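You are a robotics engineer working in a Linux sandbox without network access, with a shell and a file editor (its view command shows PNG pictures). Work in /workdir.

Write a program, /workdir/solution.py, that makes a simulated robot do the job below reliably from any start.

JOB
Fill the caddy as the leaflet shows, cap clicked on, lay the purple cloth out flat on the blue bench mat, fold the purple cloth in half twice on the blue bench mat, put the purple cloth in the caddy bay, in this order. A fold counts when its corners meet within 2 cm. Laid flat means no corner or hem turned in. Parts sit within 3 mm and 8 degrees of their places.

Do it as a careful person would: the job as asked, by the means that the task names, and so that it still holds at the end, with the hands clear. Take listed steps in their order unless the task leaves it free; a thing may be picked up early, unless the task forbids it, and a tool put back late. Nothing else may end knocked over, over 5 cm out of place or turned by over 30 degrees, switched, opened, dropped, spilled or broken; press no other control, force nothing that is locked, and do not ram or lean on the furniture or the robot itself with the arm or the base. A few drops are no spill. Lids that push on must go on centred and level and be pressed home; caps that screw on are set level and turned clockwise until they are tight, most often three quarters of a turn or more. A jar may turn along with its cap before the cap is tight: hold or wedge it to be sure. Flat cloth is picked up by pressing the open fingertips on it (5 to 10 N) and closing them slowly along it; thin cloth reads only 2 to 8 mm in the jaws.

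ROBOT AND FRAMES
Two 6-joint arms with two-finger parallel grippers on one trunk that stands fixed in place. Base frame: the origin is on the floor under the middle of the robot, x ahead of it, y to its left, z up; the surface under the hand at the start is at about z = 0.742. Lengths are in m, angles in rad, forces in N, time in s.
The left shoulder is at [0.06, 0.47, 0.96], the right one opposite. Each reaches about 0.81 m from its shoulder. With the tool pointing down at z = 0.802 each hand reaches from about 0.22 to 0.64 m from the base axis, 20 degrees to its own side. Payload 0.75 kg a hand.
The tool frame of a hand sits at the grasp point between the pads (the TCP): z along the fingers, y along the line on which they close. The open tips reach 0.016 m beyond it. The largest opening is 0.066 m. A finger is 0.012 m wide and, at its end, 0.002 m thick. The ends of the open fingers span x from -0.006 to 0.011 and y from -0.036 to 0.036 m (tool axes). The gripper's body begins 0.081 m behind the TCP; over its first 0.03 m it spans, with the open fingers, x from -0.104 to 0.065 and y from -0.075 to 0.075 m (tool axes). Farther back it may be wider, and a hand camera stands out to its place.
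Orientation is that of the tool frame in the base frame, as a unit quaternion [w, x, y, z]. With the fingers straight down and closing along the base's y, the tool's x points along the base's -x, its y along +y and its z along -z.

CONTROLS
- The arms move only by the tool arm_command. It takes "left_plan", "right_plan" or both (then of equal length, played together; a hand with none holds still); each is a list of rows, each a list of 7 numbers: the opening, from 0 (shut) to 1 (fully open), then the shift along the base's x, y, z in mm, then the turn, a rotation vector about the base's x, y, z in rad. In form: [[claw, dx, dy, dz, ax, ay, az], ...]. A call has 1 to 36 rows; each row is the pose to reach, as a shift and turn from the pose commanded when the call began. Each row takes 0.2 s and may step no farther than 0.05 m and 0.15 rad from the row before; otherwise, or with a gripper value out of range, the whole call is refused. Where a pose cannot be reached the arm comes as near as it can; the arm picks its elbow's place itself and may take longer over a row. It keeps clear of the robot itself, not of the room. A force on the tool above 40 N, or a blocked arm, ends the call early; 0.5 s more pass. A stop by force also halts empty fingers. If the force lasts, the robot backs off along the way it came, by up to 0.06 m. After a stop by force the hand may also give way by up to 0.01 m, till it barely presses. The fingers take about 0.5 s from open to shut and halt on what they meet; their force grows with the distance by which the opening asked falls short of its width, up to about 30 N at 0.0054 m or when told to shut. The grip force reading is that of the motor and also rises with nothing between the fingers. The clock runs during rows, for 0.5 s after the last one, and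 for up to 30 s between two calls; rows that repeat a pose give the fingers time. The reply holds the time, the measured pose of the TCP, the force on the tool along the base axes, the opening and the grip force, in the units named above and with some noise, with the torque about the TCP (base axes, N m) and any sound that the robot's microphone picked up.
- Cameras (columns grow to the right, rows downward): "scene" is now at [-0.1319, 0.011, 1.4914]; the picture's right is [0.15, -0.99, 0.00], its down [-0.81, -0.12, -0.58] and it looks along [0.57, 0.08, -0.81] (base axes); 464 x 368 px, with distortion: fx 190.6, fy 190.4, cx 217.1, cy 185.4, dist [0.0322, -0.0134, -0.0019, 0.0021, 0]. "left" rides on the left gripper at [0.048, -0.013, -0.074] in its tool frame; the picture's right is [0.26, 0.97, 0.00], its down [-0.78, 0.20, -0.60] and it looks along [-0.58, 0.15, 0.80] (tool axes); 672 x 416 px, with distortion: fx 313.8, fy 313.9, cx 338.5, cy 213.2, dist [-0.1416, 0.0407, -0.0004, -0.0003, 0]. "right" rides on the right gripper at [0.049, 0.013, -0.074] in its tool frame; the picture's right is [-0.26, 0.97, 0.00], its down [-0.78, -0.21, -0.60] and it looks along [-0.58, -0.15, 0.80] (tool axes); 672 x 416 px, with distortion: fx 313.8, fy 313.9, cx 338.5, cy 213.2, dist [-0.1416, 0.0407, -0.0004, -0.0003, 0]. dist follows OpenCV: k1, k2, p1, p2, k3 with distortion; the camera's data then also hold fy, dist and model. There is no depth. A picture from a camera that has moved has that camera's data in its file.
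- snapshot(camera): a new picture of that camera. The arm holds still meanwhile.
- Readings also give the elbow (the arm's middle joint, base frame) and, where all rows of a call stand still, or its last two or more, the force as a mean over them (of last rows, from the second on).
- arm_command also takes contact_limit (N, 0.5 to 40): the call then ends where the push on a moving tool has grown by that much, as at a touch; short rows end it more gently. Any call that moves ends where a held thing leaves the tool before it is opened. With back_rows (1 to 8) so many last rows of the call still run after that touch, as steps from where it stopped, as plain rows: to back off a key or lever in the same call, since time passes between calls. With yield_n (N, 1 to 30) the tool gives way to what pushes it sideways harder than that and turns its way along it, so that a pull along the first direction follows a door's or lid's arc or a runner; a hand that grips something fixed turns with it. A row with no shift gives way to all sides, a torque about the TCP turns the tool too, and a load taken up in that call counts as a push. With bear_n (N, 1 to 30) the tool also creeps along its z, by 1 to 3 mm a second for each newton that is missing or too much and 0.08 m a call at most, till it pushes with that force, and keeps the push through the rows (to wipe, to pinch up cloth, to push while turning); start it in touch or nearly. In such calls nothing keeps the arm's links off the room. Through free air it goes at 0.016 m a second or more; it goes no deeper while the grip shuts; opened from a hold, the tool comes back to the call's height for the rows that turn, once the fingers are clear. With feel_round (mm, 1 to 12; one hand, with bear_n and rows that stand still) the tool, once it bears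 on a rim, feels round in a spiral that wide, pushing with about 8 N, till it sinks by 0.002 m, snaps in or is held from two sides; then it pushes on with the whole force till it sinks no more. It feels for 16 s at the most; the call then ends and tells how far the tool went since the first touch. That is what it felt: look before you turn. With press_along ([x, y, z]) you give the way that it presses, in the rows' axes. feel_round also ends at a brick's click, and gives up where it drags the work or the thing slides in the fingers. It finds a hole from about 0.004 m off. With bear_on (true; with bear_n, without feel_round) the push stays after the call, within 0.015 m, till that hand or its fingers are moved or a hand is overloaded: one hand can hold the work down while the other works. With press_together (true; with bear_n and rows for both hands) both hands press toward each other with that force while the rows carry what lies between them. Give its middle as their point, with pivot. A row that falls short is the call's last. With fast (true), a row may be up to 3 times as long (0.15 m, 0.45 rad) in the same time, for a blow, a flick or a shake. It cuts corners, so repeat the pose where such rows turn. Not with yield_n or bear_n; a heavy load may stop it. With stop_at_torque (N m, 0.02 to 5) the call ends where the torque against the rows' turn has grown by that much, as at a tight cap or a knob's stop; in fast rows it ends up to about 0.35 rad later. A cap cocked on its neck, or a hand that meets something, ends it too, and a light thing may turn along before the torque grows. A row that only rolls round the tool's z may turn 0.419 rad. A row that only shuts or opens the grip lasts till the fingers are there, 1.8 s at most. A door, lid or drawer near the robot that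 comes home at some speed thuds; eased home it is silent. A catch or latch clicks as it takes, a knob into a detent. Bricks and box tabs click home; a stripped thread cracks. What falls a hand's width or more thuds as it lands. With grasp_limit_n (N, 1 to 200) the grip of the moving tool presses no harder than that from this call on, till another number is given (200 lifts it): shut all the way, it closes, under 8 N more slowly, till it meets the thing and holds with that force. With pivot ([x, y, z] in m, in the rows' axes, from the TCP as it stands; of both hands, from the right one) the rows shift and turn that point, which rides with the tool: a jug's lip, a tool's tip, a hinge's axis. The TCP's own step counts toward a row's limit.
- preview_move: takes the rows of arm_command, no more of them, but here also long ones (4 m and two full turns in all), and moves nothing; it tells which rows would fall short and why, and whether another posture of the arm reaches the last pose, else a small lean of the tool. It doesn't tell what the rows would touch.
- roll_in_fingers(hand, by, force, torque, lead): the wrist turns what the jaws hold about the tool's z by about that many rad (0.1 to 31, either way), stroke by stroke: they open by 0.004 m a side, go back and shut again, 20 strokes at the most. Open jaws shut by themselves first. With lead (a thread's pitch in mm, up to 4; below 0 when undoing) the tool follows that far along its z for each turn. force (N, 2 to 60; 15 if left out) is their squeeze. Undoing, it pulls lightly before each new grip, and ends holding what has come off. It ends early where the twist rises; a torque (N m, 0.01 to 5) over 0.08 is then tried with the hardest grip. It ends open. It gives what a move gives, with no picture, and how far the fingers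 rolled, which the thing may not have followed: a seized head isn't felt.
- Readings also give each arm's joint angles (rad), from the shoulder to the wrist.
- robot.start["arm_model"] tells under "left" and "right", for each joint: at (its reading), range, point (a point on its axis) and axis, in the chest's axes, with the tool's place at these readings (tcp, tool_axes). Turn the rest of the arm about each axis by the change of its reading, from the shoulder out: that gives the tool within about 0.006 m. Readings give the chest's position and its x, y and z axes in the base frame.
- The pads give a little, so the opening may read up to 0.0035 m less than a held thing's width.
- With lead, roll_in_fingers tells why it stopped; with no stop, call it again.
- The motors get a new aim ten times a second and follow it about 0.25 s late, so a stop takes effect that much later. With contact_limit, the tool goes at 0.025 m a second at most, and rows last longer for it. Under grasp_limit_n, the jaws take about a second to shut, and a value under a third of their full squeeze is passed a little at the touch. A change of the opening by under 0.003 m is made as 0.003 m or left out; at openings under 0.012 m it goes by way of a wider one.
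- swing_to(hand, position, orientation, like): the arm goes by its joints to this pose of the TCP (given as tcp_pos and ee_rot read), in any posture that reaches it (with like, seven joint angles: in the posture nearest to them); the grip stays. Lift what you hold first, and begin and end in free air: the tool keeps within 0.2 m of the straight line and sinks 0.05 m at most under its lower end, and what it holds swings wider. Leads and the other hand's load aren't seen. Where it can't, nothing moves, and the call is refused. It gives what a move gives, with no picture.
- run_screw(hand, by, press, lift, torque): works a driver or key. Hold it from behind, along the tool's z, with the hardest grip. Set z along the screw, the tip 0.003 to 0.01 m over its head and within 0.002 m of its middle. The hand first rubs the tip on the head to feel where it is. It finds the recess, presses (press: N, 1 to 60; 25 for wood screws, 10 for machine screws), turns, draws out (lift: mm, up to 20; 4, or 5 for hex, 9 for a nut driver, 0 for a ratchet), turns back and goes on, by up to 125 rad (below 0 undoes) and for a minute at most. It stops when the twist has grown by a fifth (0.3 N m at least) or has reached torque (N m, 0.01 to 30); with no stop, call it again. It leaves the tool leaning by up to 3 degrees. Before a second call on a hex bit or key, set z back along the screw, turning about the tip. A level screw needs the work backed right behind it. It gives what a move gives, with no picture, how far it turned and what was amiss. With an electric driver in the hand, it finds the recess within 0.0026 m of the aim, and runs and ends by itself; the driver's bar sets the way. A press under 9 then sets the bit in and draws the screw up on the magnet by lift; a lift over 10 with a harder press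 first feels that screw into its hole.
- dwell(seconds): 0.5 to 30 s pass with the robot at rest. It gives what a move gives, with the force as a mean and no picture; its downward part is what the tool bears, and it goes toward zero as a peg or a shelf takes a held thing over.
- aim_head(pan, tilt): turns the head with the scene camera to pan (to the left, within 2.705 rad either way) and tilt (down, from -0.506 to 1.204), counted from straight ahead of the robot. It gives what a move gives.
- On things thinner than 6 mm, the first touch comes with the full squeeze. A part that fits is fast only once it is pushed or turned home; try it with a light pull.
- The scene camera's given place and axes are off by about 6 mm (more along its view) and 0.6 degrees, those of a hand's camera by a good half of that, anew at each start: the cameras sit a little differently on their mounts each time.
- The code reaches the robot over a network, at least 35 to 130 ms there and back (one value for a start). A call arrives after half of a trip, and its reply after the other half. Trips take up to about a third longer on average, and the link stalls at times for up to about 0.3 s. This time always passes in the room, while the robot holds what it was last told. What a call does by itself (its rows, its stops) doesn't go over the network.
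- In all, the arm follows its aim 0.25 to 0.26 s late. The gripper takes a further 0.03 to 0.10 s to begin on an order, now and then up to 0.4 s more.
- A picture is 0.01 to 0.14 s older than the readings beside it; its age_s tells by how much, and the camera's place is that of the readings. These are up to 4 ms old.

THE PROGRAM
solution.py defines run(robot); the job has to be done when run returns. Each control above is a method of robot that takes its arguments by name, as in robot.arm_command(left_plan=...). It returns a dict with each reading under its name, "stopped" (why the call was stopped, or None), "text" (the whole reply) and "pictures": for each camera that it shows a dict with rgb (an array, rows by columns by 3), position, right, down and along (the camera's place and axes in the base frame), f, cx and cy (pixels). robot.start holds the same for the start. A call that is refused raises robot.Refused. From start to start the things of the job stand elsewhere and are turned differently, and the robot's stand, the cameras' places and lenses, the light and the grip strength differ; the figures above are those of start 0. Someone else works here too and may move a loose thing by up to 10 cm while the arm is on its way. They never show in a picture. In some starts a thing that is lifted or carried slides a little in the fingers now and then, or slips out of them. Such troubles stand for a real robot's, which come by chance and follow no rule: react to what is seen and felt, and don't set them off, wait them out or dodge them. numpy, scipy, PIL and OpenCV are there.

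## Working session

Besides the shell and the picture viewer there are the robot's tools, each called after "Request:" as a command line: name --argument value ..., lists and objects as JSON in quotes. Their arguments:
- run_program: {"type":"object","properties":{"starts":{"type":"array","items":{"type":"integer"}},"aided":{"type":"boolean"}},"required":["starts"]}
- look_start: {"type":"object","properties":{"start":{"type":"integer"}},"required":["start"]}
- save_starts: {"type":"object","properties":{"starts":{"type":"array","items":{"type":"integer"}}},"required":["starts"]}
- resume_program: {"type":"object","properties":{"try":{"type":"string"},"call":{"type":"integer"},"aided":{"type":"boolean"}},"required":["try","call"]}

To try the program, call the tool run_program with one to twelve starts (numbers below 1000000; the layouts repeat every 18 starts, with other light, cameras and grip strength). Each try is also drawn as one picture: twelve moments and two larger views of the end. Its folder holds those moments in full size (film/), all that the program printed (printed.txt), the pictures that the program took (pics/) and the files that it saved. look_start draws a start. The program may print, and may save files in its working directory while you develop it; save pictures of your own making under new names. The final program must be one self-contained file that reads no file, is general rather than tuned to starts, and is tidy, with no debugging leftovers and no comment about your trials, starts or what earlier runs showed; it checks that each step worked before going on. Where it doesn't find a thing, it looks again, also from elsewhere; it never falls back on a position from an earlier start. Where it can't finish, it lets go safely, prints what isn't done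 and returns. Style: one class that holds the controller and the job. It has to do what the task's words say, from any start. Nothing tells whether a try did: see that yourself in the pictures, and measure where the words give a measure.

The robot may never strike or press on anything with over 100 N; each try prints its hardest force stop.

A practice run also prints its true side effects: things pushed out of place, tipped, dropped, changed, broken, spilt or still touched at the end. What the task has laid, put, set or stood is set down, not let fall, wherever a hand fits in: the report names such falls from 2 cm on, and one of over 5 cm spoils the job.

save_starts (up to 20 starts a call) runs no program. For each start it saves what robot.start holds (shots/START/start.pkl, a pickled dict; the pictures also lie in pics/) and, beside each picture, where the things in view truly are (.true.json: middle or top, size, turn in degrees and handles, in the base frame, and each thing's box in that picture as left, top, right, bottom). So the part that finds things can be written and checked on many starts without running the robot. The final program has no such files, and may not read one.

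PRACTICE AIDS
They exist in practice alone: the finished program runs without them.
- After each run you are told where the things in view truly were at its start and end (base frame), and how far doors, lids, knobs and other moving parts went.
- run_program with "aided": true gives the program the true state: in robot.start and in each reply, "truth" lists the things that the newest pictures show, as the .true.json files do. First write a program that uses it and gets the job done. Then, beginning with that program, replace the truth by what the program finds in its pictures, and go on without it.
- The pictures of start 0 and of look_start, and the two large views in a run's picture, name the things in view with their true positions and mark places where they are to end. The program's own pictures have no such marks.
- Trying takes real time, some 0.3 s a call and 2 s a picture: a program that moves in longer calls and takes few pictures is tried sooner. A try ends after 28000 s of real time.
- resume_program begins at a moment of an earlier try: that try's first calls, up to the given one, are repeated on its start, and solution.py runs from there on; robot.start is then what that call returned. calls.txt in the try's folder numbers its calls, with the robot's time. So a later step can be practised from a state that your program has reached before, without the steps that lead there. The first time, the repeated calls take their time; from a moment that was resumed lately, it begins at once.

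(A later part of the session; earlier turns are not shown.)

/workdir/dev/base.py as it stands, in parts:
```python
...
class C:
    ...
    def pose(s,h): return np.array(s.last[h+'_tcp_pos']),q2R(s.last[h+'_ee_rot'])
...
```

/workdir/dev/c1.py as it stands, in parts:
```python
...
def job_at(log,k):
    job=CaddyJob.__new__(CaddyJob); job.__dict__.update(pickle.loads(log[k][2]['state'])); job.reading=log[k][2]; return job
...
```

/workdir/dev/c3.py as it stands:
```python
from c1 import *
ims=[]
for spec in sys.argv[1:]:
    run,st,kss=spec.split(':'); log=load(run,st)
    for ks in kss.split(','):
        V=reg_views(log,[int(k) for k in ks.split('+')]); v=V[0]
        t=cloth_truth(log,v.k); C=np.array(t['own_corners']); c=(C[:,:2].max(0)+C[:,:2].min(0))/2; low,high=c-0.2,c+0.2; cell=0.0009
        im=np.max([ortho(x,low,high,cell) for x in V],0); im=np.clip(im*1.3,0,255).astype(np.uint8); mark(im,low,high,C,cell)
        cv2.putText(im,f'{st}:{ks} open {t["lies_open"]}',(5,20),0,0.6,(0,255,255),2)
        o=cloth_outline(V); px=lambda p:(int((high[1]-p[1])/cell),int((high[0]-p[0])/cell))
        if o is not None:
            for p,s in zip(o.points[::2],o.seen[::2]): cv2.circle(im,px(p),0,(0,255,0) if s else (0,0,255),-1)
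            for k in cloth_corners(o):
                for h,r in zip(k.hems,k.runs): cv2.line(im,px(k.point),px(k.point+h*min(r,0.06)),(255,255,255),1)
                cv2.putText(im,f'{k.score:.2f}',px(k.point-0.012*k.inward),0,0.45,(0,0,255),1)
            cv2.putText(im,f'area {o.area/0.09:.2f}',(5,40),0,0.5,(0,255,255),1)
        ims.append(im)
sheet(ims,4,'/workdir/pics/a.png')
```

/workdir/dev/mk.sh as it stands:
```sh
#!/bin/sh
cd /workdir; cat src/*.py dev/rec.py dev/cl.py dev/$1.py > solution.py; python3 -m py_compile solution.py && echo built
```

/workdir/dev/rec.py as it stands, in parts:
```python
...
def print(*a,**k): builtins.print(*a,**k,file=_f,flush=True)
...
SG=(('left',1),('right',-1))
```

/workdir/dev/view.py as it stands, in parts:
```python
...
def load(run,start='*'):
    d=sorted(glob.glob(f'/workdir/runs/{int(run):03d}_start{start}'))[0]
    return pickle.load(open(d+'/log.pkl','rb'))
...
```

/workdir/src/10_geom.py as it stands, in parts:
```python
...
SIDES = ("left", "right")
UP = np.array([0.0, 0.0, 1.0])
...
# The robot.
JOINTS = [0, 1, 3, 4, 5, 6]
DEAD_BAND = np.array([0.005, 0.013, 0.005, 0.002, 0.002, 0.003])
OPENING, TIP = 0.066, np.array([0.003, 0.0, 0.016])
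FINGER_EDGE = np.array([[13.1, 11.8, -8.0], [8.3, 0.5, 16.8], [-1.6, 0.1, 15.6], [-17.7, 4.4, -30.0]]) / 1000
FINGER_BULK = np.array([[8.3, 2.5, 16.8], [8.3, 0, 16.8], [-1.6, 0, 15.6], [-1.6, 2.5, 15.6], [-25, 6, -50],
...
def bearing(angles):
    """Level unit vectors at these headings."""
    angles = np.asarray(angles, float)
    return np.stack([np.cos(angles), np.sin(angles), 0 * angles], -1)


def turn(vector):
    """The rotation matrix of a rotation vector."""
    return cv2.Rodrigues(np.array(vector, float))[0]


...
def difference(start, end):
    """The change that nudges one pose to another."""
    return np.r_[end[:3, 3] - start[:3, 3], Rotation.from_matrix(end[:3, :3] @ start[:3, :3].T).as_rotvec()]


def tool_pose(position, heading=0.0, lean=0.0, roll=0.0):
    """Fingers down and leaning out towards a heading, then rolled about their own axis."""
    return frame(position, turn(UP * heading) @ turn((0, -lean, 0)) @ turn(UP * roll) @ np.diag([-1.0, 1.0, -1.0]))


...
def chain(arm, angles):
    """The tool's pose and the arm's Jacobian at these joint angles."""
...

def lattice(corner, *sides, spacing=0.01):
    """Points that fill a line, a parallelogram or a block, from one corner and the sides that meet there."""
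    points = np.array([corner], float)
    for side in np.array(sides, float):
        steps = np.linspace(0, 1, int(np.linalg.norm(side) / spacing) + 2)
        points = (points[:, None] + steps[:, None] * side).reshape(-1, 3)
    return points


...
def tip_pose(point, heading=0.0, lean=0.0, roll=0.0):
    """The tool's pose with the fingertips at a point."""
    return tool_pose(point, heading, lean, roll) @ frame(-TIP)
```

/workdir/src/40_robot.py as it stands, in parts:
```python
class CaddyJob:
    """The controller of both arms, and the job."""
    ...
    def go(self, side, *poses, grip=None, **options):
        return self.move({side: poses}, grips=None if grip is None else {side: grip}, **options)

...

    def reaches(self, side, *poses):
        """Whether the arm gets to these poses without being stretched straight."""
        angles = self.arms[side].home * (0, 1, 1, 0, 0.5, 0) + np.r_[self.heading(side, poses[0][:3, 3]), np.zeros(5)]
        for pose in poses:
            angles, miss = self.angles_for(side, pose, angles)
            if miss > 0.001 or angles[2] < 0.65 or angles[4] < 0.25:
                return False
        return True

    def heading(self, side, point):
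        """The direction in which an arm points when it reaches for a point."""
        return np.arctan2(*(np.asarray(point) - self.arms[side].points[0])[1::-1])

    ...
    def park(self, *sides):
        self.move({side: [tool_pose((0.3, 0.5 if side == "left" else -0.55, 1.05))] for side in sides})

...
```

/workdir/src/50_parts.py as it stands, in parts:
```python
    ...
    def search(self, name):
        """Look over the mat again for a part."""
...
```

Request:
run_program --starts '[1,2,11,17]' --aided true

```text
start 1: the program ran to its end; ended at 89 s after 45 calls; force stops 0; side effects: none; picture: runs/016_start1/film.png
truly, at the start (base frame, m): screen cleaner bottle middle [0.648, -0.327, 0.791], turned -80.0 degrees; swab tube middle [0.531, -0.343, 0.784], turned -100.0 degrees; dust brush middle [0.499, -0.453, 0.793], turned -108.0 degrees; spray cap middle [0.611, -0.434, 0.756], turned 99.0 degrees; purple cloth middle [0.441, 0.315, 0.755], its own corners [[0.45, 0.382, 0.748], [0.411, 0.316, 0.741], [0.44, 0.197, 0.741], [0.53, 0.372, 0.741]], 24% lying open; blue bench mat top [0.455, -0.15, 0.742], turned -90.0 degrees; caddy bay top [0.301, -0.335, 0.746], turned -90.0 degrees; cleaning caddy middle [0.335, -0.335, 0.757], turned -90.0 degrees; slim battery middle [0.53, -0.665, 0.756], turned -90.0 degrees
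truly, at the end (base frame, m): screen cleaner bottle middle [0.648, -0.327, 0.791], turned -80.0 degrees; swab tube middle [0.531, -0.343, 0.784], turned -100.0 degrees; spray cap middle [0.611, -0.434, 0.756], turned 99.0 degrees; purple cloth middle [0.327, 0.092, 0.752], its own corners [[0.39, 0.206, 0.765], [0.367, 0.211, 0.741], [0.212, -0.012, 0.743], [0.41, 0.019, 0.743]], 33% lying open; blue bench mat top [0.455, -0.15, 0.742], turned -90.0 degrees; caddy bay top [0.301, -0.335, 0.746], turned -90.0 degrees; cleaning caddy middle [0.335, -0.335, 0.757], turned -90.0 degrees; leaflet middle [0.69, -0.021, 0.875], turned -98.0 degrees
    ~~~~^^^
  File "solution.py", line 1215, in main
    hang(job,r,o,C,cy,x0)
    ~~~~^^^^^^^^^^^^^^^^^
  File "solution.py", line 1194, in hang
    job.travel(s,shifted(pose_for(c),UP*0.07),grip=w/OPENING)
                         ~~~~~~~~^^^
  File "solution.py", line 1193, in pose_for
    return job.touch_pose(s,c.point+B*(0.008+w/2)+A*0.012,[np.arctan2(A[1],A[0])],w)
           ~~~~~~~~~~~~~~^^^^^^^^^^^^^^^^^^^^^^^^^^^^^^^^^^^^^^^^^^^^^^^^^^^^^^^^^^^
  File "solution.py", line 1058, in touch_pose
    raise Trouble("the cloth is out of reach")
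<run_path>.Trouble: the cloth is out of reach

start 2: the program ran to its end; ended at 45 s after 25 calls; force stops 0; side effects: none; picture: runs/016_start2/film.png
truly, at the start (base frame, m): screen cleaner bottle middle [0.667, -0.368, 0.791], turned 75.0 degrees; swab tube middle [0.611, -0.435, 0.784], turned -158.0 degrees; dust brush middle [0.513, -0.465, 0.793], turned -114.0 degrees; spray cap middle [0.558, -0.4, 0.756], turned -14.0 degrees; purple cloth middle [0.383, 0.35, 0.755], its own corners [[0.433, 0.407, 0.746], [0.349, 0.379, 0.741], [0.28, 0.267, 0.741], [0.485, 0.322, 0.741]], 26% lying open; blue bench mat top [0.455, -0.15, 0.742], turned -90.0 degrees; caddy bay top [0.301, -0.335, 0.746], turned -90.0 degrees; cleaning caddy middle [0.335, -0.335, 0.757], turned -90.0 degrees; leaflet middle [0.657, -0.084, 0.875], turned -105.0 degrees
truly, at the end (base frame, m): screen cleaner bottle middle [0.667, -0.368, 0.791], turned 75.0 degrees; swab tube middle [0.611, -0.435, 0.784], turned -158.0 degrees; dust brush middle [0.513, -0.465, 0.793], turned -114.0 degrees; spray cap middle [0.558, -0.4, 0.756], turned -14.0 degrees; purple cloth middle [0.383, 0.35, 0.755], its own corners [[0.433, 0.407, 0.746], [0.349, 0.379, 0.741], [0.28, 0.267, 0.741], [0.485, 0.322, 0.741]], 26% lying open; blue bench mat top [0.455, -0.15, 0.742], turned -90.0 degrees; caddy bay top [0.301, -0.335, 0.746], turned -90.0 degrees; cleaning caddy middle [0.335, -0.335, 0.757], turned -90.0 degrees; red scrap tray middle [0.38, 0.57, 0.754], turned -90.0 degrees; slim battery middle [0.53, -0.665, 0.756], turned -90.0 degrees; back cover middle [0.385, -0.755, 0.748], turned -95.0 degrees
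ax(cy-0.04,-0.07)]),-1.35)
    ~~~~^^^^^^^^^^^^^^^^^^^^^^^^^^^^^^^^^^^^^^^^^^^^^^^^^^^^^^^^^^^^^^^^^
  File "solution.py", line 1182, in drag
    job.travel(s,shifted(pose_for(c),UP*0.07),grip=w/OPENING)
                         ~~~~~~~~^^^
  File "solution.py", line 1181, in pose_for
    def pose_for(c): return job.touch_pose(s,c.point+c.inward*0.04,[ang(-c.inward)],w)
                            ~~~~~~~~~~~~~~^^^^^^^^^^^^^^^^^^^^^^^^^^^^^^^^^^^^^^^^^^^^
  File "solution.py", line 1058, in touch_pose
    raise Trouble("the cloth is out of reach")
<run_path>.Trouble: the cloth is out of reach

start 11: the program ran to its end; ended at 45 s after 25 calls; force stops 0; side effects: none; picture: runs/016_start11/film.png
truly, at the start (base frame, m): screen cleaner bottle middle [0.661, -0.244, 0.791], turned 107.0 degrees; swab tube middle [0.62, -0.195, 0.784], turned 104.0 degrees; dust brush middle [0.663, -0.35, 0.793], turned -111.0 degrees; spray cap middle [0.616, -0.41, 0.756], turned -122.0 degrees; purple cloth middle [0.493, 0.431, 0.755], its own corners [[0.548, 0.484, 0.748], [0.465, 0.466, 0.741], [0.384, 0.352, 0.741], [0.604, 0.406, 0.741]], 30% lying open; blue bench mat top [0.555, -0.1, 0.742], turned -90.0 degrees; caddy bay top [0.401, -0.285, 0.746], turned -90.0 degrees; back cover middle [0.485, -0.705, 0.748], turned -95.0 degrees; phone frame middle [0.485, -0.805, 0.745], turned -86.0 degrees
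truly, at the end (base frame, m): screen cleaner bottle middle [0.661, -0.244, 0.791], turned 107.0 degrees; swab tube middle [0.62, -0.195, 0.784], turned 104.0 degrees; dust brush middle [0.663, -0.35, 0.793], turned -111.0 degrees; spray cap middle [0.616, -0.41, 0.756], turned -122.0 degrees; purple cloth middle [0.493, 0.431, 0.755], its own corners [[0.548, 0.484, 0.748], [0.465, 0.466, 0.741], [0.384, 0.352, 0.741], [0.604, 0.406, 0.741]], 30% lying open; blue bench mat top [0.555, -0.1, 0.742], turned -90.0 degrees; caddy bay top [0.401, -0.285, 0.746], turned -90.0 degrees; cleaning caddy middle [0.435, -0.285, 0.757], turned -90.0 degrees; red scrap tray middle [0.48, 0.62, 0.754], turned -90.0 degrees; back cover middle [0.485, -0.705, 0.748], turned -95.0 degrees; slim battery middle [0.63, -0.615, 0.756], turned -90.0 degrees
ax(cy-0.04,-0.07)]),-1.35)
    ~~~~^^^^^^^^^^^^^^^^^^^^^^^^^^^^^^^^^^^^^^^^^^^^^^^^^^^^^^^^^^^^^^^^^
  File "solution.py", line 1182, in drag
    job.travel(s,shifted(pose_for(c),UP*0.07),grip=w/OPENING)
                         ~~~~~~~~^^^
  File "solution.py", line 1181, in pose_for
    def pose_for(c): return job.touch_pose(s,c.point+c.inward*0.04,[ang(-c.inward)],w)
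                            ~~~~~~~~~~~~~~^^^^^^^^^^^^^^^^^^^^^^^^^^^^^^^^^^^^^^^^^^^^
  File "solution.py", line 1058, in touch_pose
    raise Trouble("the cloth is out of reach")
<run_path>.Trouble: the cloth is out of reach

start 17: the program ran to its end; ended at 44 s after 25 calls; force stops 0; side effects: none; picture: runs/016_start17/film.png
truly, at the start (base frame, m): screen cleaner bottle middle [0.605, -0.136, 0.791], turned 180.0 degrees; swab tube middle [0.602, -0.365, 0.784], turned 58.0 degrees; dust brush middle [0.673, -0.45, 0.793], turned -91.0 degrees; spray cap middle [0.606, -0.421, 0.756], turned 139.0 degrees; purple cloth middle [0.393, 0.303, 0.76], its own corners [[0.432, 0.366, 0.745], [0.355, 0.314, 0.741], [0.329, 0.195, 0.746], [0.509, 0.316, 0.741]], 27% lying open; blue bench mat top [0.505, -0.2, 0.742], turned -90.0 degrees; caddy bay top [0.351, -0.385, 0.746], turned -90.0 degrees; cleaning caddy middle [0.385, -0.385, 0.757], turned -90.0 degrees; leaflet middle [0.742, -0.181, 0.875], turned -90.0 degrees
truly, at the end (base frame, m): screen cleaner bottle middle [0.605, -0.136, 0.791], turned 180.0 degrees; swab tube middle [0.602, -0.365, 0.784], turned 58.0 degrees; dust brush middle [0.673, -0.45, 0.793], turned -91.0 degrees; spray cap middle [0.606, -0.421, 0.756], turned 139.0 degrees; purple cloth middle [0.393, 0.303, 0.76], its own corners [[0.432, 0.366, 0.745], [0.355, 0.314, 0.741], [0.329, 0.195, 0.746], [0.509, 0.316, 0.741]], 27% lying open; blue bench mat top [0.505, -0.2, 0.742], turned -90.0 degrees; caddy bay top [0.351, -0.385, 0.746], turned -90.0 degrees; cleaning caddy middle [0.385, -0.385, 0.757], turned -90.0 degrees; red scrap tray middle [0.43, 0.52, 0.754], turned -90.0 degrees
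ax(cy-0.04,-0.07)]),-1.35)
    ~~~~^^^^^^^^^^^^^^^^^^^^^^^^^^^^^^^^^^^^^^^^^^^^^^^^^^^^^^^^^^^^^^^^^
  File "solution.py", line 1182, in drag
    job.travel(s,shifted(pose_for(c),UP*0.07),grip=w/OPENING)
                         ~~~~~~~~^^^
  File "solution.py", line 1181, in pose_for
    def pose_for(c): return job.touch_pose(s,c.point+c.inward*0.04,[ang(-c.inward)],w)
                            ~~~~~~~~~~~~~~^^^^^^^^^^^^^^^^^^^^^^^^^^^^^^^^^^^^^^^^^^^^
  File "solution.py", line 1058, in touch_pose
    raise Trouble("the cloth is out of reach")
<run_path>.Trouble: the cloth is out of reach
```

```bash
cd /workdir; cat dev/off.py; python3 - <<'E'
import sys; sys.path.insert(0,'dev')
from c1 import *
log=load(16,11); k=len(log)-1
job=job_at(log,k)
for s in SIDES:
    a=job.arms[s]; print(s,'home',a.home,'\nlim',a.limits.T,'\npts',a.points,'\naxes',a.axes,'\n',a.home_pose)
    print(chain(a,np.zeros(6))[0]); print(job.belief[job.slots[s]])
E
tail -12 runs/016_start11/log.txt | head -3; grep -n "corner" runs/016_start*/log.txt | cut -c1-200; grep -n "joints allow" -m3 -r runs/015_start11/calls.txt | cut -c1-400
```

```text
import sys,glob,pickle,json,time; sys.path.insert(0,'/workdir/dev')
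from view import load,sheet,rgb as getrgb
exec(''.join(open(f).read() for f in sorted(glob.glob('/workdir/src/*.py'))))
np.set_printoptions(precision=4,suppress=True,linewidth=200)
def views_of(job,log):
    for k,(n,kw,r) in enumerate(log):
        if 'left_tcp_pos' in r: job.take_reading(r)
        if n=='snapshot':
            for c,p in r['pictures'].items():
                p=dict(p,rgb=getrgb(p)); v=job.make_view(c,p); v.k=k; v.truth=r.get('truth'); v.raw=p['rgb']; yield v
def draw(v,fit=None,scale=1):
    im=cv2.resize(v.raw[...,::-1].copy(),None,fx=scale,fy=scale,interpolation=cv2.INTER_CUBIC)
    if fit is not None:
        for u,h,iv in zip(fit.pixels,fit.heed,fit.in_view):
            if iv: cv2.circle(im,tuple(((u+0.5)*scale-0.5).round().astype(int).tolist()),1,(0,255,0) if h>0.4 else (0,0,255),-1)
    return im
TN={'bottle':'screen cleaner bottle','cap':'spray cap','tube':'swab tube','brush':'dust brush'}
def truth_of(log):
    T={}
    for n,kw,r in log[::-1]:
        for t in r.get('truth') or []: T[t['name']]=t
    return T
left home [0.9306 0.4241 1.0362 0.0007 1.7052 0.9257] 
lim [[-3.0543 -1.8151  0.0349 -3.0543 -1.8326 -3.0543]
 [ 3.0543  1.2217  3.1067  3.0543  2.1991  3.0543]] 
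pts [[0.0599 0.47   0.9118]
 [0.0599 0.47   0.9599]
 [0.1661 0.3275 1.2088]
 [0.2848 0.1681 1.2309]
 [0.3442 0.0884 1.2419]
 [0.3426 0.0903 1.1372]] 
axes [[ 0.      0.     -1.    ]
 [ 0.802   0.5973  0.    ]
 [ 0.802   0.5973  0.    ]
 [-0.5937  0.7971 -0.1104]
 [ 0.802   0.5973 -0.0007]
 [ 0.0147 -0.0186  0.9997]] 
 [[-0.9999  0.0043 -0.014   0.3413]
 [ 0.0041  0.9998  0.0186  0.0921]
 [ 0.014   0.0185 -0.9997  1.0423]
 [ 0.      0.      0.      1.    ]]
[[ 1.      0.0008 -0.001   0.1193]
 [-0.0008  1.      0.0001  0.4701]
 [ 0.001  -0.0001  1.      1.7595]
 [ 0.      0.      0.      1.    ]]
[-0.0147  0.0117 -0.0044  0.019   0.0279 -0.0107 -0.0158  0.0041  0.0117  0.0004 -0.      0.0001  0.0004 -0.0039  0.    ]
right home [-0.8577  0.0321  1.5073 -0.0018  1.6293 -0.8547] 
lim [[-3.0543 -1.8151  0.0349 -3.0543 -1.8326 -3.0543]
 [ 3.0543  1.2217  3.1067  3.0543  2.1991  3.0543]] 
pts [[ 0.0599 -0.47    0.9118]
 [ 0.0599 -0.47    0.9599]
 [ 0.1051 -0.5223  1.2578]
 [ 0.2359 -0.6735  1.2641]
 [ 0.3013 -0.7491  1.2673]
 [ 0.2993 -0.747   1.1626]] 
axes [[ 0.      0.      1.    ]
 [ 0.7563  0.6542  0.    ]
 [ 0.7563  0.6542  0.    ]
 [ 0.6539 -0.7559  0.0314]
 [ 0.7563  0.6542 -0.0017]
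 [-0.019   0.0194 -0.9996]] 
 [[-0.9998  0.004  -0.0182  0.2976]
 [ 0.0037  0.9998  0.0194 -0.7452]
 [ 0.0182  0.0193 -0.9996  1.0676]
 [ 0.      0.      0.      1.    ]]
[[ 1.     -0.0009 -0.0008  0.1193]
 [ 0.0009  1.      0.0001 -0.47  ]
 [ 0.0008 -0.0001  1.      1.7597]
 [ 0.      0.      0.      1.    ]]
[-0.0078  0.0113 -0.0074  0.0182  0.0238  0.0297 -0.0168 -0.0102 -0.0009  0.0003  0.0001  0.0004  0.0008  0.0009  0.0001]
  File "solution.py", line 1213, in main
    drag(job,r,near(o,C[2]),np.array([x0+0.10,max(cy-0.04,-0.07)]),-1.35)
    ~~~~^^^^^^^^^^^^^^^^^^^^^^^^^^^^^^^^^^^^^^^^^^^^^^^^^^^^^^^^^^^^^^^^^
runs/016_start1/log.txt:49:   corner [0.4468 0.1912] off [ 7. -6.] score 0.74 runs [0.056 0.078] rank 1
runs/016_start1/log.txt:79:   corner [ 0.214  -0.0122] off [ 2. -0.] score 1.0 runs [0.07  0.124] rank 0
runs/016_start1/log.txt:85:   corner [0.4168 0.0163] off [ 7. -3.] score 0.93 runs [0.092 0.108] rank 1
runs/016_start11/log.txt:49:   corner [0.3791 0.3503] off [-5. -2.] score 0.91 runs [0.066 0.092] rank 0
runs/016_start17/log.txt:49:   corner [0.3289 0.1977] off [-0.  3.] score 0.3 runs [0.046 0.062] rank 2
runs/016_start2/log.txt:49:   corner [0.2864 0.2642] off [ 6. -3.] score 0.34 runs [0.042 0.054] rank 2
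```

```bash
cd /workdir; grep -l preview dev/e*.py; grep -h -i "robot itself\|own body\|platform\|trunk" runs/*/log.txt runs/*/printed.txt | cut -c1-420 | head -8; python3 dev/view.py 16:1 28-45 3 1500; grep -v 'snapshot\|    look\|travel' runs/016_start1/log.txt | sed -n '17,50p' | cut -c1-200
```

```text
dev/e3.py
    left [-1.4 -0.1 -0.3 -1.1  5.3  2.2 -0.3  0.3  1.2 -0.2  0.2  1.3] 143 284
    left [ 1.  -2.1  1.2 -5.1 -2.3  5.1  0.5 -0.2 -1.1  0.2 -0.1 -0.6] 18 43
    left [ 0.9 -1.3  1.9 -4.3  0.8  3.9  0.2 -0.1 -0.6  0.1 -0.1 -0.4] 22 92
  #22 t=41.5 arm_command l n=13 p=[0.3953, 0.3177, 1.0647] F=[0.7, -1.2, -1.2] gap=0.066 gf=0.0  w=3.0 
  #24 t=44.6 arm_command l n=10 p=[0.4047, 0.2893, 1.0427] F=[-0.5, 1.1, 1.2] gap=0.066 gf=0.0  w=2.5 
CLOTH [[0.45, 0.382, 0.748], [0.411, 0.316, 0.741], [0.44, 0.197, 0.741], [0.53, 0.372, 0.741]] sides [0.077 0.122 0.197 0.081] {'top_z': 0.79, 'lies_open': 0.24}
   corner [0.4468 0.1912] off [ 7. -6.] score 0.74 runs [0.056 0.078] rank 1
  #26 t=50.3 arm_command l n=20 p=[0.454, 0.2226, 0.8303] F=[0.3, -0.8, 1.6] gap=0.048 gf=0.0  w=4.5 
    close [array([0.1, 3.4])]
  #28 t=52.9 arm_command l n=7 p=[0.4562, 0.228, 0.7682] F=[1.1, -0.5, 1.1] gap=0.048 gf=0.1  w=2.7 
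  #29 t=54.6 arm_command l n=6 p=[0.4578, 0.227, 0.7597] F=[-2.7, 1.5, 10.7] gap=0.0474 gf=0.1 {'bear_n': 6, 'press_along': [0, 0, -1]} w=3.5 
  #30 t=55.9 arm_command l n=3 p=[0.4573, 0.2273, 0.7602] F=[-1.3, 0.5, 6.9] gap=0.0481 gf=0.2 {'bear_n': 6, 'press_along': [0, 0, -1]} w=2.3 
    pressed [array([-0.3, -0.7, -0.6,  4.4, -0.1, -8.8])]
  #31 t=63.9 arm_command l n=12 p=[0.4572, 0.2271, 0.7602] F=[-0.3, 0.4, 7.0] gap=0.0033 gf=5.4 {'bear_n': 6, 'press_along': [0, 0, -1]} w=15.2 
    pinched [(array([-0.4, -0.9, -0.6,  5.8,  1.9, -9.4]), 0.0033)]
  #32 t=65.5 arm_command l n=5 p=[0.4573, 0.2283, 0.7779] F=[-0.2, 0.3, -1.8] gap=0.0027 gf=4.5  w=3.8 
  #34 t=70.7 arm_command l n=21 p=[0.2791, -0.0375, 0.7979] F=[-2.5, 5.9, 0.3] gap=0.0027 gf=4.5  w=16.4 
  #36 t=72.2 arm_command l n=4 p=[0.2752, -0.0423, 0.7716] F=[0.7, -0.8, 2.9] gap=0.0027 gf=5.0  w=4.7 
  #37 t=74.0 arm_command l n=6 p=[0.2749, -0.0423, 0.7696] F=[0.2, 0.1, 4.0] gap=0.0028 gf=4.0 {'bear_n': 3, 'press_along': [0, 0, -1]} w=5.6 
    pressed [array([-0.8, -1.5,  6.8, -7.1, -5.7,  3.5])]
  #38 t=77.0 arm_command l n=12 p=[0.2733, -0.0426, 0.763] F=[0.7, -1.8, 6.6] gap=0.0517 gf=0.1 {'bear_n': 3, 'press_along': [0, 0, -1]} w=8.6 
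  #39 t=79.1 arm_command l n=7 p=[0.2739, -0.0416, 0.82] F=[0.0, 0.1, -2.4] gap=0.0519 gf=0.1  w=3.9 
  #40 t=81.5 arm_command l n=9 p=[0.2975, 0.1004, 1.0548] F=[0.1, -0.2, -1.6] gap=0.0659 gf=0.0  w=2.1 
  #42 t=84.6 arm_command l n=10 p=[0.2899, 0.0779, 1.0463] F=[-3.2, 4.5, -1.6] gap=0.0659 gf=0.0  w=2.4 
CLOTH [[0.39, 0.206, 0.765], [0.367, 0.211, 0.741], [0.212, -0.012, 0.743], [0.41, 0.019, 0.743]] sides [0.034 0.272 0.2   0.189] {'top_z': 0.792, 'lies_open': 0.33}
   corner [ 0.214  -0.0122] off [ 2. -0.] score 1.0 runs [0.07  0.124] rank 0
  #44 t=89.4 arm_command r n=15 p=[0.2445, -0.0087, 0.821] F=[-1.8, -3.8, 0.9] gap=0.048 gf=0.1  w=3.4 
    close [array([0.6, 0.3])]
   corner [0.4168 0.0163] off [ 7. -3.] score 0.93 runs [0.092 0.108] rank 1
Traceback (most recent call last):
  File "solution.py", line 1140, in run
    try: main(r)
         ~~~~^^^
  File "solution.py", line 1215, in main
```

View /workdir/pics/a.png

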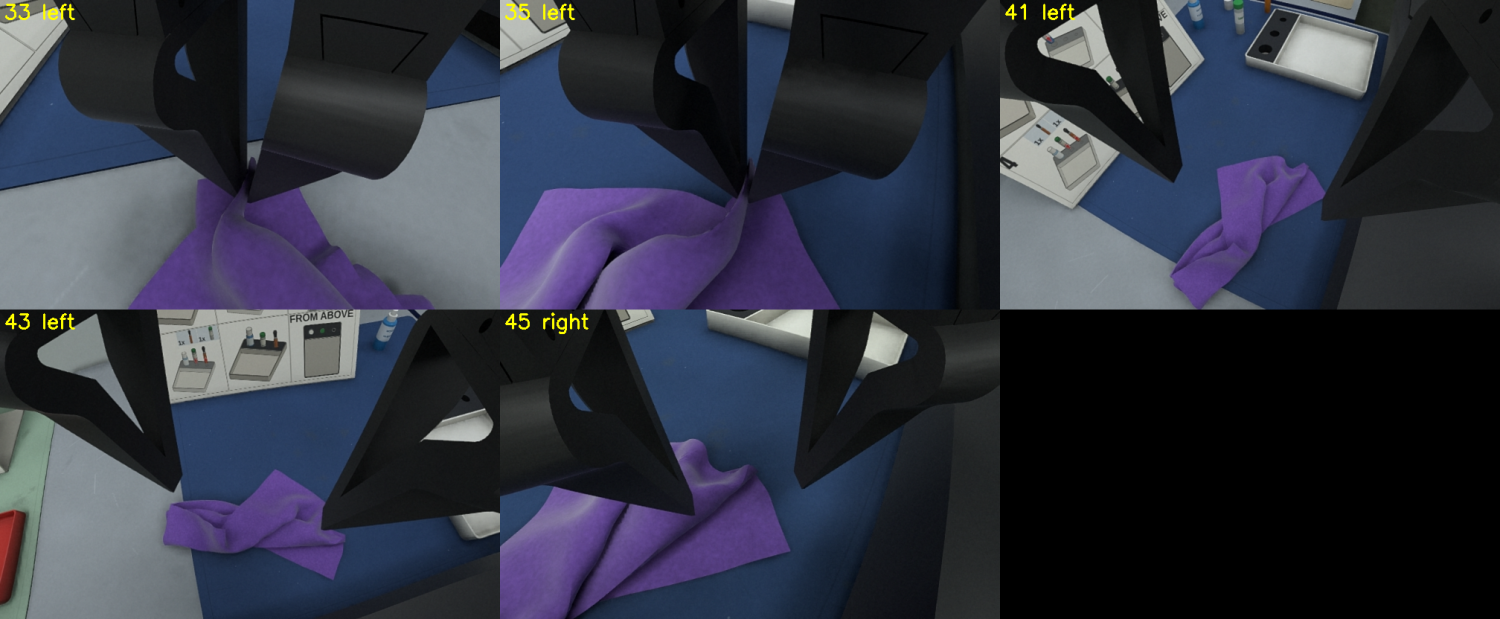

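```bash
cd /workdir; python3 dev/c3.py 16:1:23+25 16:2:23+25 16:11:23+25 16:17:23+25; cat dev/e3.py | head -30; ls runs/004_start3; grep -h -i "short\|clear of" runs/004_start3/*.txt | cut -c1-330 | sort | uniq -c | sort -rn | head -5
```

```text
def main(c):
    h='right'
    c.go('left',[0.3,0.45,1.05],DOWN)
    c.go(h,[0.45,-0.3,0.9],ori(0.3,0.5))
    p0=c.pose(h)[0]; tot=np.zeros(3)
    def step(d,n=1,**kw):
        nonlocal tot
        tot=tot+d
        c.last=c.r.arm_command(right_plan=[[1.,*map(float,d),0.,0.,0.]]*n,**kw)
        print(d,n,'cmd',tot,'got',((c.pose(h)[0]-p0)*1000).round(1),c.last[h+'_contact_force'],c.last['clock'],c.last['stopped'])
    step([0,0,0],3); step([0,0,0],10)
    for ax in range(3):
        e=np.eye(3)[ax]
        for d in [1]*5+[-1]*8+[3,3,-3]: step(e*d)
    for d in ([0,0,20],[0,0,-20],[20,0,0],[-20,0,0],[0,20,0],[0,-20,0],[0,0,20],[0,0,-20]): step(np.array(d)); step([0,0,0],3)
    for hand,sg in(('right',-1),('left',1)):
        c.go(hand,[0.33,sg*0.15,0.85],DOWN)
        for yaw,tilt in((0,0),(0,-0.4),(0,0.4),(-sg*1.57,0),(-sg*1.57,0.5),(-sg*0.8,0.5)):
            R=ori(yaw,tilt); p,R0=c.pose(hand); rv=R2rv(R@R0.T)
            rows=[[1.,*((np.array([x,sg*0.1,0.76])-p)*1000),*rv] for x in np.arange(0.33,0.12,-0.02)]
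            r=c.r.preview_move(**{hand+'_plan':[[float(v) for v in r] for r in rows]}); print(hand,yaw,tilt,r['text'])
        c.go(hand,[0.3,sg*0.45,1.05],DOWN)
    print({k:v for k,v in r.items()})
calls.txt
film
film.png
log.pkl
pics
printed.txt
solution.py
```

View /workdir/pics/a.png

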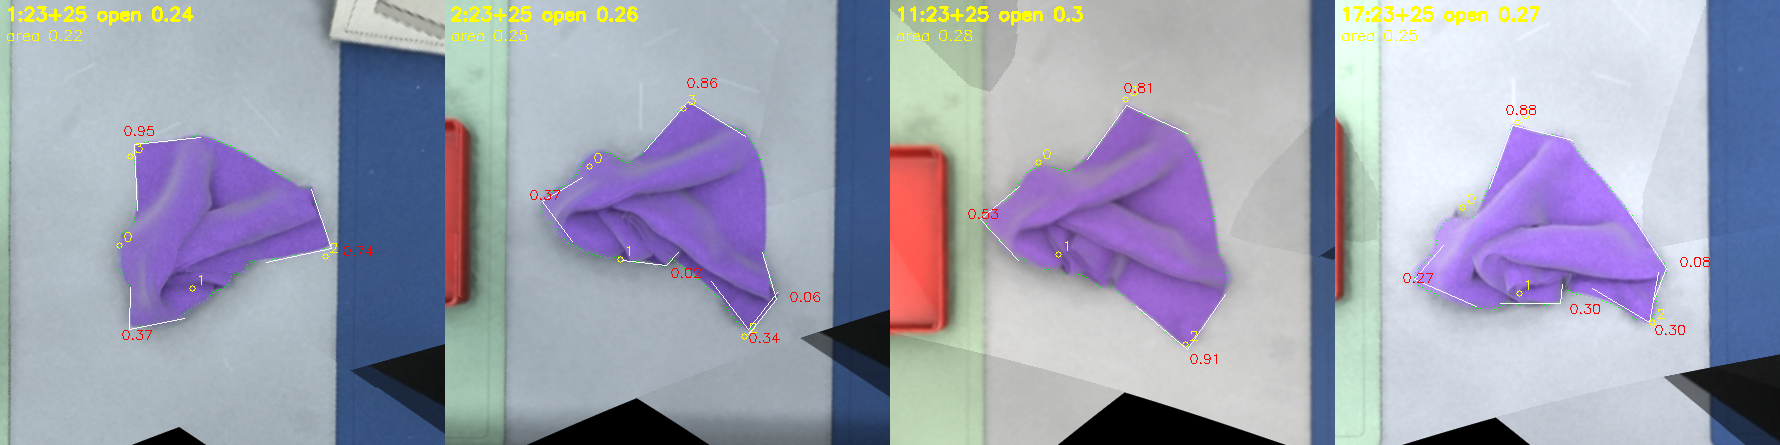

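```bash
cd /workdir; grep -l "tool_axes\|preview" runs/*/solution.py | head; for d in runs/004_start*; do grep -h "^right\|^left" $d/printed.txt | cut -c1-420 | head -12; done
```

```text
runs/004_start10/solution.py
runs/004_start16/solution.py
runs/004_start3/solution.py
runs/005_start12/solution.py
runs/006_start0/solution.py
runs/006_start14/solution.py
runs/007_start0/solution.py
runs/007_start14/solution.py
runs/007_start16/solution.py
runs/008_start14/solution.py
```

```bash
cd /workdir; python3 - <<'E'
import pickle,glob
for d in glob.glob('runs/004_start3'):
    log=pickle.load(open(d+'/log.pkl','rb'))
    for n,kw,r in log:
        if n=='preview_move': print(list(kw)[0], r['text'][:330].replace('\n',' | '))
    print([ (k) for k in r.keys()])
E
```

```text
['stopped', 'text', 'clock', 'left_tcp_pos', 'left_ee_rot', 'left_contact_force', 'left_torque', 'left_finger_gap', 'left_finger_force', 'left_joint angles', 'left_elbow', 'right_tcp_pos', 'right_ee_rot', 'right_contact_force', 'right_torque', 'right_finger_gap', 'right_finger_force', 'right_joint angles', 'right_elbow', "left joints allow a turn about the tool's z of", 'chest position', 'chest axes', 'head pan, tilt', 'truth', 'pictures', 'wall']
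```

```bash
cd /workdir; python3 - <<'E'
import pickle,glob
for d in sorted(glob.glob('runs/00[2-5]_start*')):
    try: log=pickle.load(open(d+'/log.pkl','rb'))
    except Exception as e: continue
    for n,kw,r in log:
        if 'preview' in n: print(d,list(kw)[0], r['text'][:300].replace('\n',' | '))
E
```

```text
Traceback (most recent call last):
  File "<stdin>", line 5, in <module>
ValueError: too many values to unpack (expected 3)
```

```bash
cd /workdir; python3 - <<'E'
s=open('src/10_geom.py').read()
s=s.replace('''JOINTS = [0, 1, 3, 4, 5, 6]
''','''JOINTS = [0, 1, 3, 4, 5, 6]
UPPER_ARM, FOREARM, HAND, ELBOW_CRANK = 0.3058, 0.300, 0.1996, 0.1955
EASY_RANGE = np.array([(-2.6, -1.5, 0.65, -2.2, 0.22, -2.85), (2.6, 1.15, 3.0, 2.2, 2.1, 2.85)])
''')
s=s.replace('''


def lattice(''','''

def posture(arm, pose):
    """The joint angles of a pose, with the elbow up and the wrist bent down."""
    x, y, z = pose[:3, 3] - HAND * pose[:3, 2] - arm.points[1]
    bend = np.arccos(np.clip((x * x + y * y + z * z - UPPER_ARM ** 2 - FOREARM ** 2) / (2 * UPPER_ARM * FOREARM), -1, 1))
    upper = np.arctan2(np.hypot(x, y), z) - np.arctan2(FOREARM * np.sin(bend), UPPER_ARM + FOREARM * np.cos(bend))
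    wrist = (turn(UP * np.arctan2(y, x)) @ turn((0, upper + bend, 0))).T @ pose[:3, :3]
    mirror = np.sign(arm.axes[0, 2])
    return np.array([mirror * np.arctan2(y, x), upper - ELBOW_CRANK, bend + ELBOW_CRANK,
                     mirror * np.arctan2(wrist[1, 2], wrist[0, 2]), np.arccos(np.clip(wrist[2, 2], -1, 1)),
                     mirror * np.arctan2(wrist[2, 1], -wrist[2, 0])])


def lattice(''')
open('src/10_geom.py','w').write(s)
s=open('src/40_robot.py').read()
a=s.index('    def reaches(self'); b=s.index('    def heading(self')
s=s[:a]+'''    def reaches(self, side, *poses):
        """Whether the arm goes through these poses well within its joints' range."""
        angles = np.array([posture(self.arms[side], pose) for pose in poses])
        return bool(np.all((angles > EASY_RANGE[0]) & (angles < EASY_RANGE[1])) and np.all(np.abs(np.diff(angles[:, 5])) < 3))

'''+s[b:]
open('src/40_robot.py','w').write(s)
E
python3 - <<'E'
import sys; sys.path.insert(0,'dev')
from c1 import *
log=load(16,11); job=job_at(log,len(log)-1); rng=np.random.default_rng(0)
for s in SIDES:
    a=job.arms[s]; worst=0
    for i in range(200):
        q=rng.uniform(*EASY_RANGE); P=chain(a,q)[0]; 
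        if (P[:3,3]-HAND*P[:3,2]-a.points[1])[:2]@bearing(q[0]*np.sign(a.axes[0,2]))[:2]<0.1: continue
        worst=max(worst,np.abs(posture(a,P)-q).max())
    print(s,worst)
E
cat > dev/e11.py <<'E'
import re
def main(r):
    job=CaddyJob(r); r.job=job; job.park(*SIDES)
    for s,sg in SG:
        job.go(s,tool_pose((0.35,sg*0.2,0.95)))
        first=True
        for y in (0.14,0.33) if sg<0 else (0.14,0.0):
          for h in (0,0.8,1.57,2.3,-0.8,-1.57):
            row=[]
            for z,lean in ((0.744,0),(0.744,0.3),(0.78,0),(0.82,0),(0.86,0),(0.9,0)):
                o=chain(job.arms[s],job.arms[s].command)[0]; xs=np.arange(0.33,0.03,-0.01)
                plan=[[1.0,*(d[:3]*1000).tolist(),*d[3:].tolist()] for x in xs for d in [difference(o,tip_pose((x,sg*y,z),-sg*h,lean))]]
                t=r.robot.preview_move(**{s+'_plan':plan})['text']
                if first: print(t[:600]); first=False
                m=re.search(r'rows? (\d+)',t); row.append((round(xs[int(m.group(1))-1],2) if m else None))
            print(s,y,h,row,t[:100] if h==0 else '')
E
dev/mk.sh e11
```

```text
left 0.005391611608231539
right 0.007569010719478686
built
```

Request:
run_program --starts '[1]' --aided true

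```text
start 1: the program ran to its end; ended at 19 s after 147 calls; force stops 0; side effects: none; picture: runs/017_start1/film.png
truly, at the start (base frame, m): screen cleaner bottle middle [0.648, -0.327, 0.791], turned -80.0 degrees; swab tube middle [0.531, -0.343, 0.784], turned -100.0 degrees; dust brush middle [0.499, -0.453, 0.793], turned -108.0 degrees; spray cap middle [0.611, -0.434, 0.756], turned 99.0 degrees; purple cloth middle [0.441, 0.315, 0.755], its own corners [[0.45, 0.382, 0.748], [0.411, 0.316, 0.741], [0.44, 0.197, 0.741], [0.53, 0.372, 0.741]], 24% lying open; blue bench mat top [0.455, -0.15, 0.742], turned -90.0 degrees; caddy bay top [0.301, -0.335, 0.746], turned -90.0 degrees; cleaning caddy middle [0.335, -0.335, 0.757], turned -90.0 degrees; slim battery middle [0.53, -0.665, 0.756], turned -90.0 degrees
truly, at the end (base frame, m): screen cleaner bottle middle [0.648, -0.327, 0.791], turned -80.0 degrees; swab tube middle [0.531, -0.343, 0.784], turned -100.0 degrees; dust brush middle [0.499, -0.453, 0.793], turned -108.0 degrees; purple cloth middle [0.441, 0.315, 0.755], its own corners [[0.45, 0.382, 0.748], [0.411, 0.316, 0.741], [0.44, 0.197, 0.741], [0.53, 0.372, 0.741]], 24% lying open; blue bench mat top [0.455, -0.15, 0.742], turned -90.0 degrees; caddy bay top [0.301, -0.335, 0.746], turned -90.0 degrees; cleaning caddy middle [0.335, -0.335, 0.757], turned -90.0 degrees; leaflet middle [0.69, -0.021, 0.875], turned -98.0 degrees; red scrap tray middle [0.38, 0.57, 0.754], turned -90.0 degrees
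```

```bash
cd /workdir; sed 's/np.float64//g' runs/017_start1/log.txt | grep -v arm_command | cut -c1-620
```

```text
left hand would fall short: row 15, 16, 17, 18, 19, 20, 21, 22, 23, 24, 25, 26, 27, 28, 29, 30, 31 (row 15: the arm would meet the robot's body; short by 0.012 m and 0.0 rad; no clear posture reaches the last pose from here)
left 0.14 0 [(0.19), (0.26), (0.18), (0.17), None, None] every row is in reach
left 0.14 0.8 [(0.23), (0.24), (0.22), (0.2), None, None] 
left 0.14 1.57 [(0.23), (0.23), (0.22), (0.2), None, None] 
left 0.14 2.3 [(0.23), (0.22), (0.22), (0.2), None, None] 
left 0.14 -0.8 [(0.23), (0.25), (0.22), (0.2), None, None] 
left 0.14 -1.57 [(0.23), (0.24), (0.22), (0.2), (0.08), (0.08)] 
left 0.0 0 [(0.19), (0.26), (0.18), (0.17), None, None] every row is in reach
left 0.0 0.8 [(0.23), (0.24), (0.22), (0.2), None, None] 
left 0.0 1.57 [(0.23), (0.23), (0.22), (0.2), None, None] 
left 0.0 2.3 [(0.23), (0.22), (0.22), (0.2), None, None] 
left 0.0 -0.8 [(0.23), (0.25), (0.22), (0.2), None, None] 
left 0.0 -1.57 [(0.23), (0.33), (0.22), (0.2), (0.09), (0.09)] 
right hand would fall short: row 15, 16, 17, 18, 19, 20, 21, 22, 23, 24, 25, 26, 27, 28, 29, 30, 31 (row 15: the arm would meet the robot's body; short by 0.012 m and 0.0 rad; no clear posture reaches the last pose from here)
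right 0.14 0 [(0.19), (0.26), (0.18), (0.17), None, None] every row is in reach
right 0.14 0.8 [(0.23), (0.24), (0.22), (0.2), None, None] 
right 0.14 1.57 [(0.23), (0.24), (0.22), (0.2), None, None] 
right 0.14 2.3 [(0.23), (0.22), (0.22), (0.2), None, None] 
right 0.14 -0.8 [(0.23), (0.25), (0.22), (0.2), None, None] 
right 0.14 -1.57 [(0.23), (0.24), (0.22), (0.2), (0.08), (0.08)] 
right 0.33 0 [(0.19), (0.26), (0.18), (0.17), (0.07), None] every row is in reach
right 0.33 0.8 [(0.23), (0.24), (0.22), (0.2), None, None] 
right 0.33 1.57 [(0.23), (0.24), (0.22), (0.2), None, None] 
right 0.33 2.3 [(0.23), (0.22), (0.22), (0.2), None, None] 
right 0.33 -0.8 [(0.23), (0.25), (0.22), (0.2), (0.07), None] 
right 0.33 -1.57 [(0.23), (0.24), (0.22), (0.2), (0.06), (0.06)] 
```

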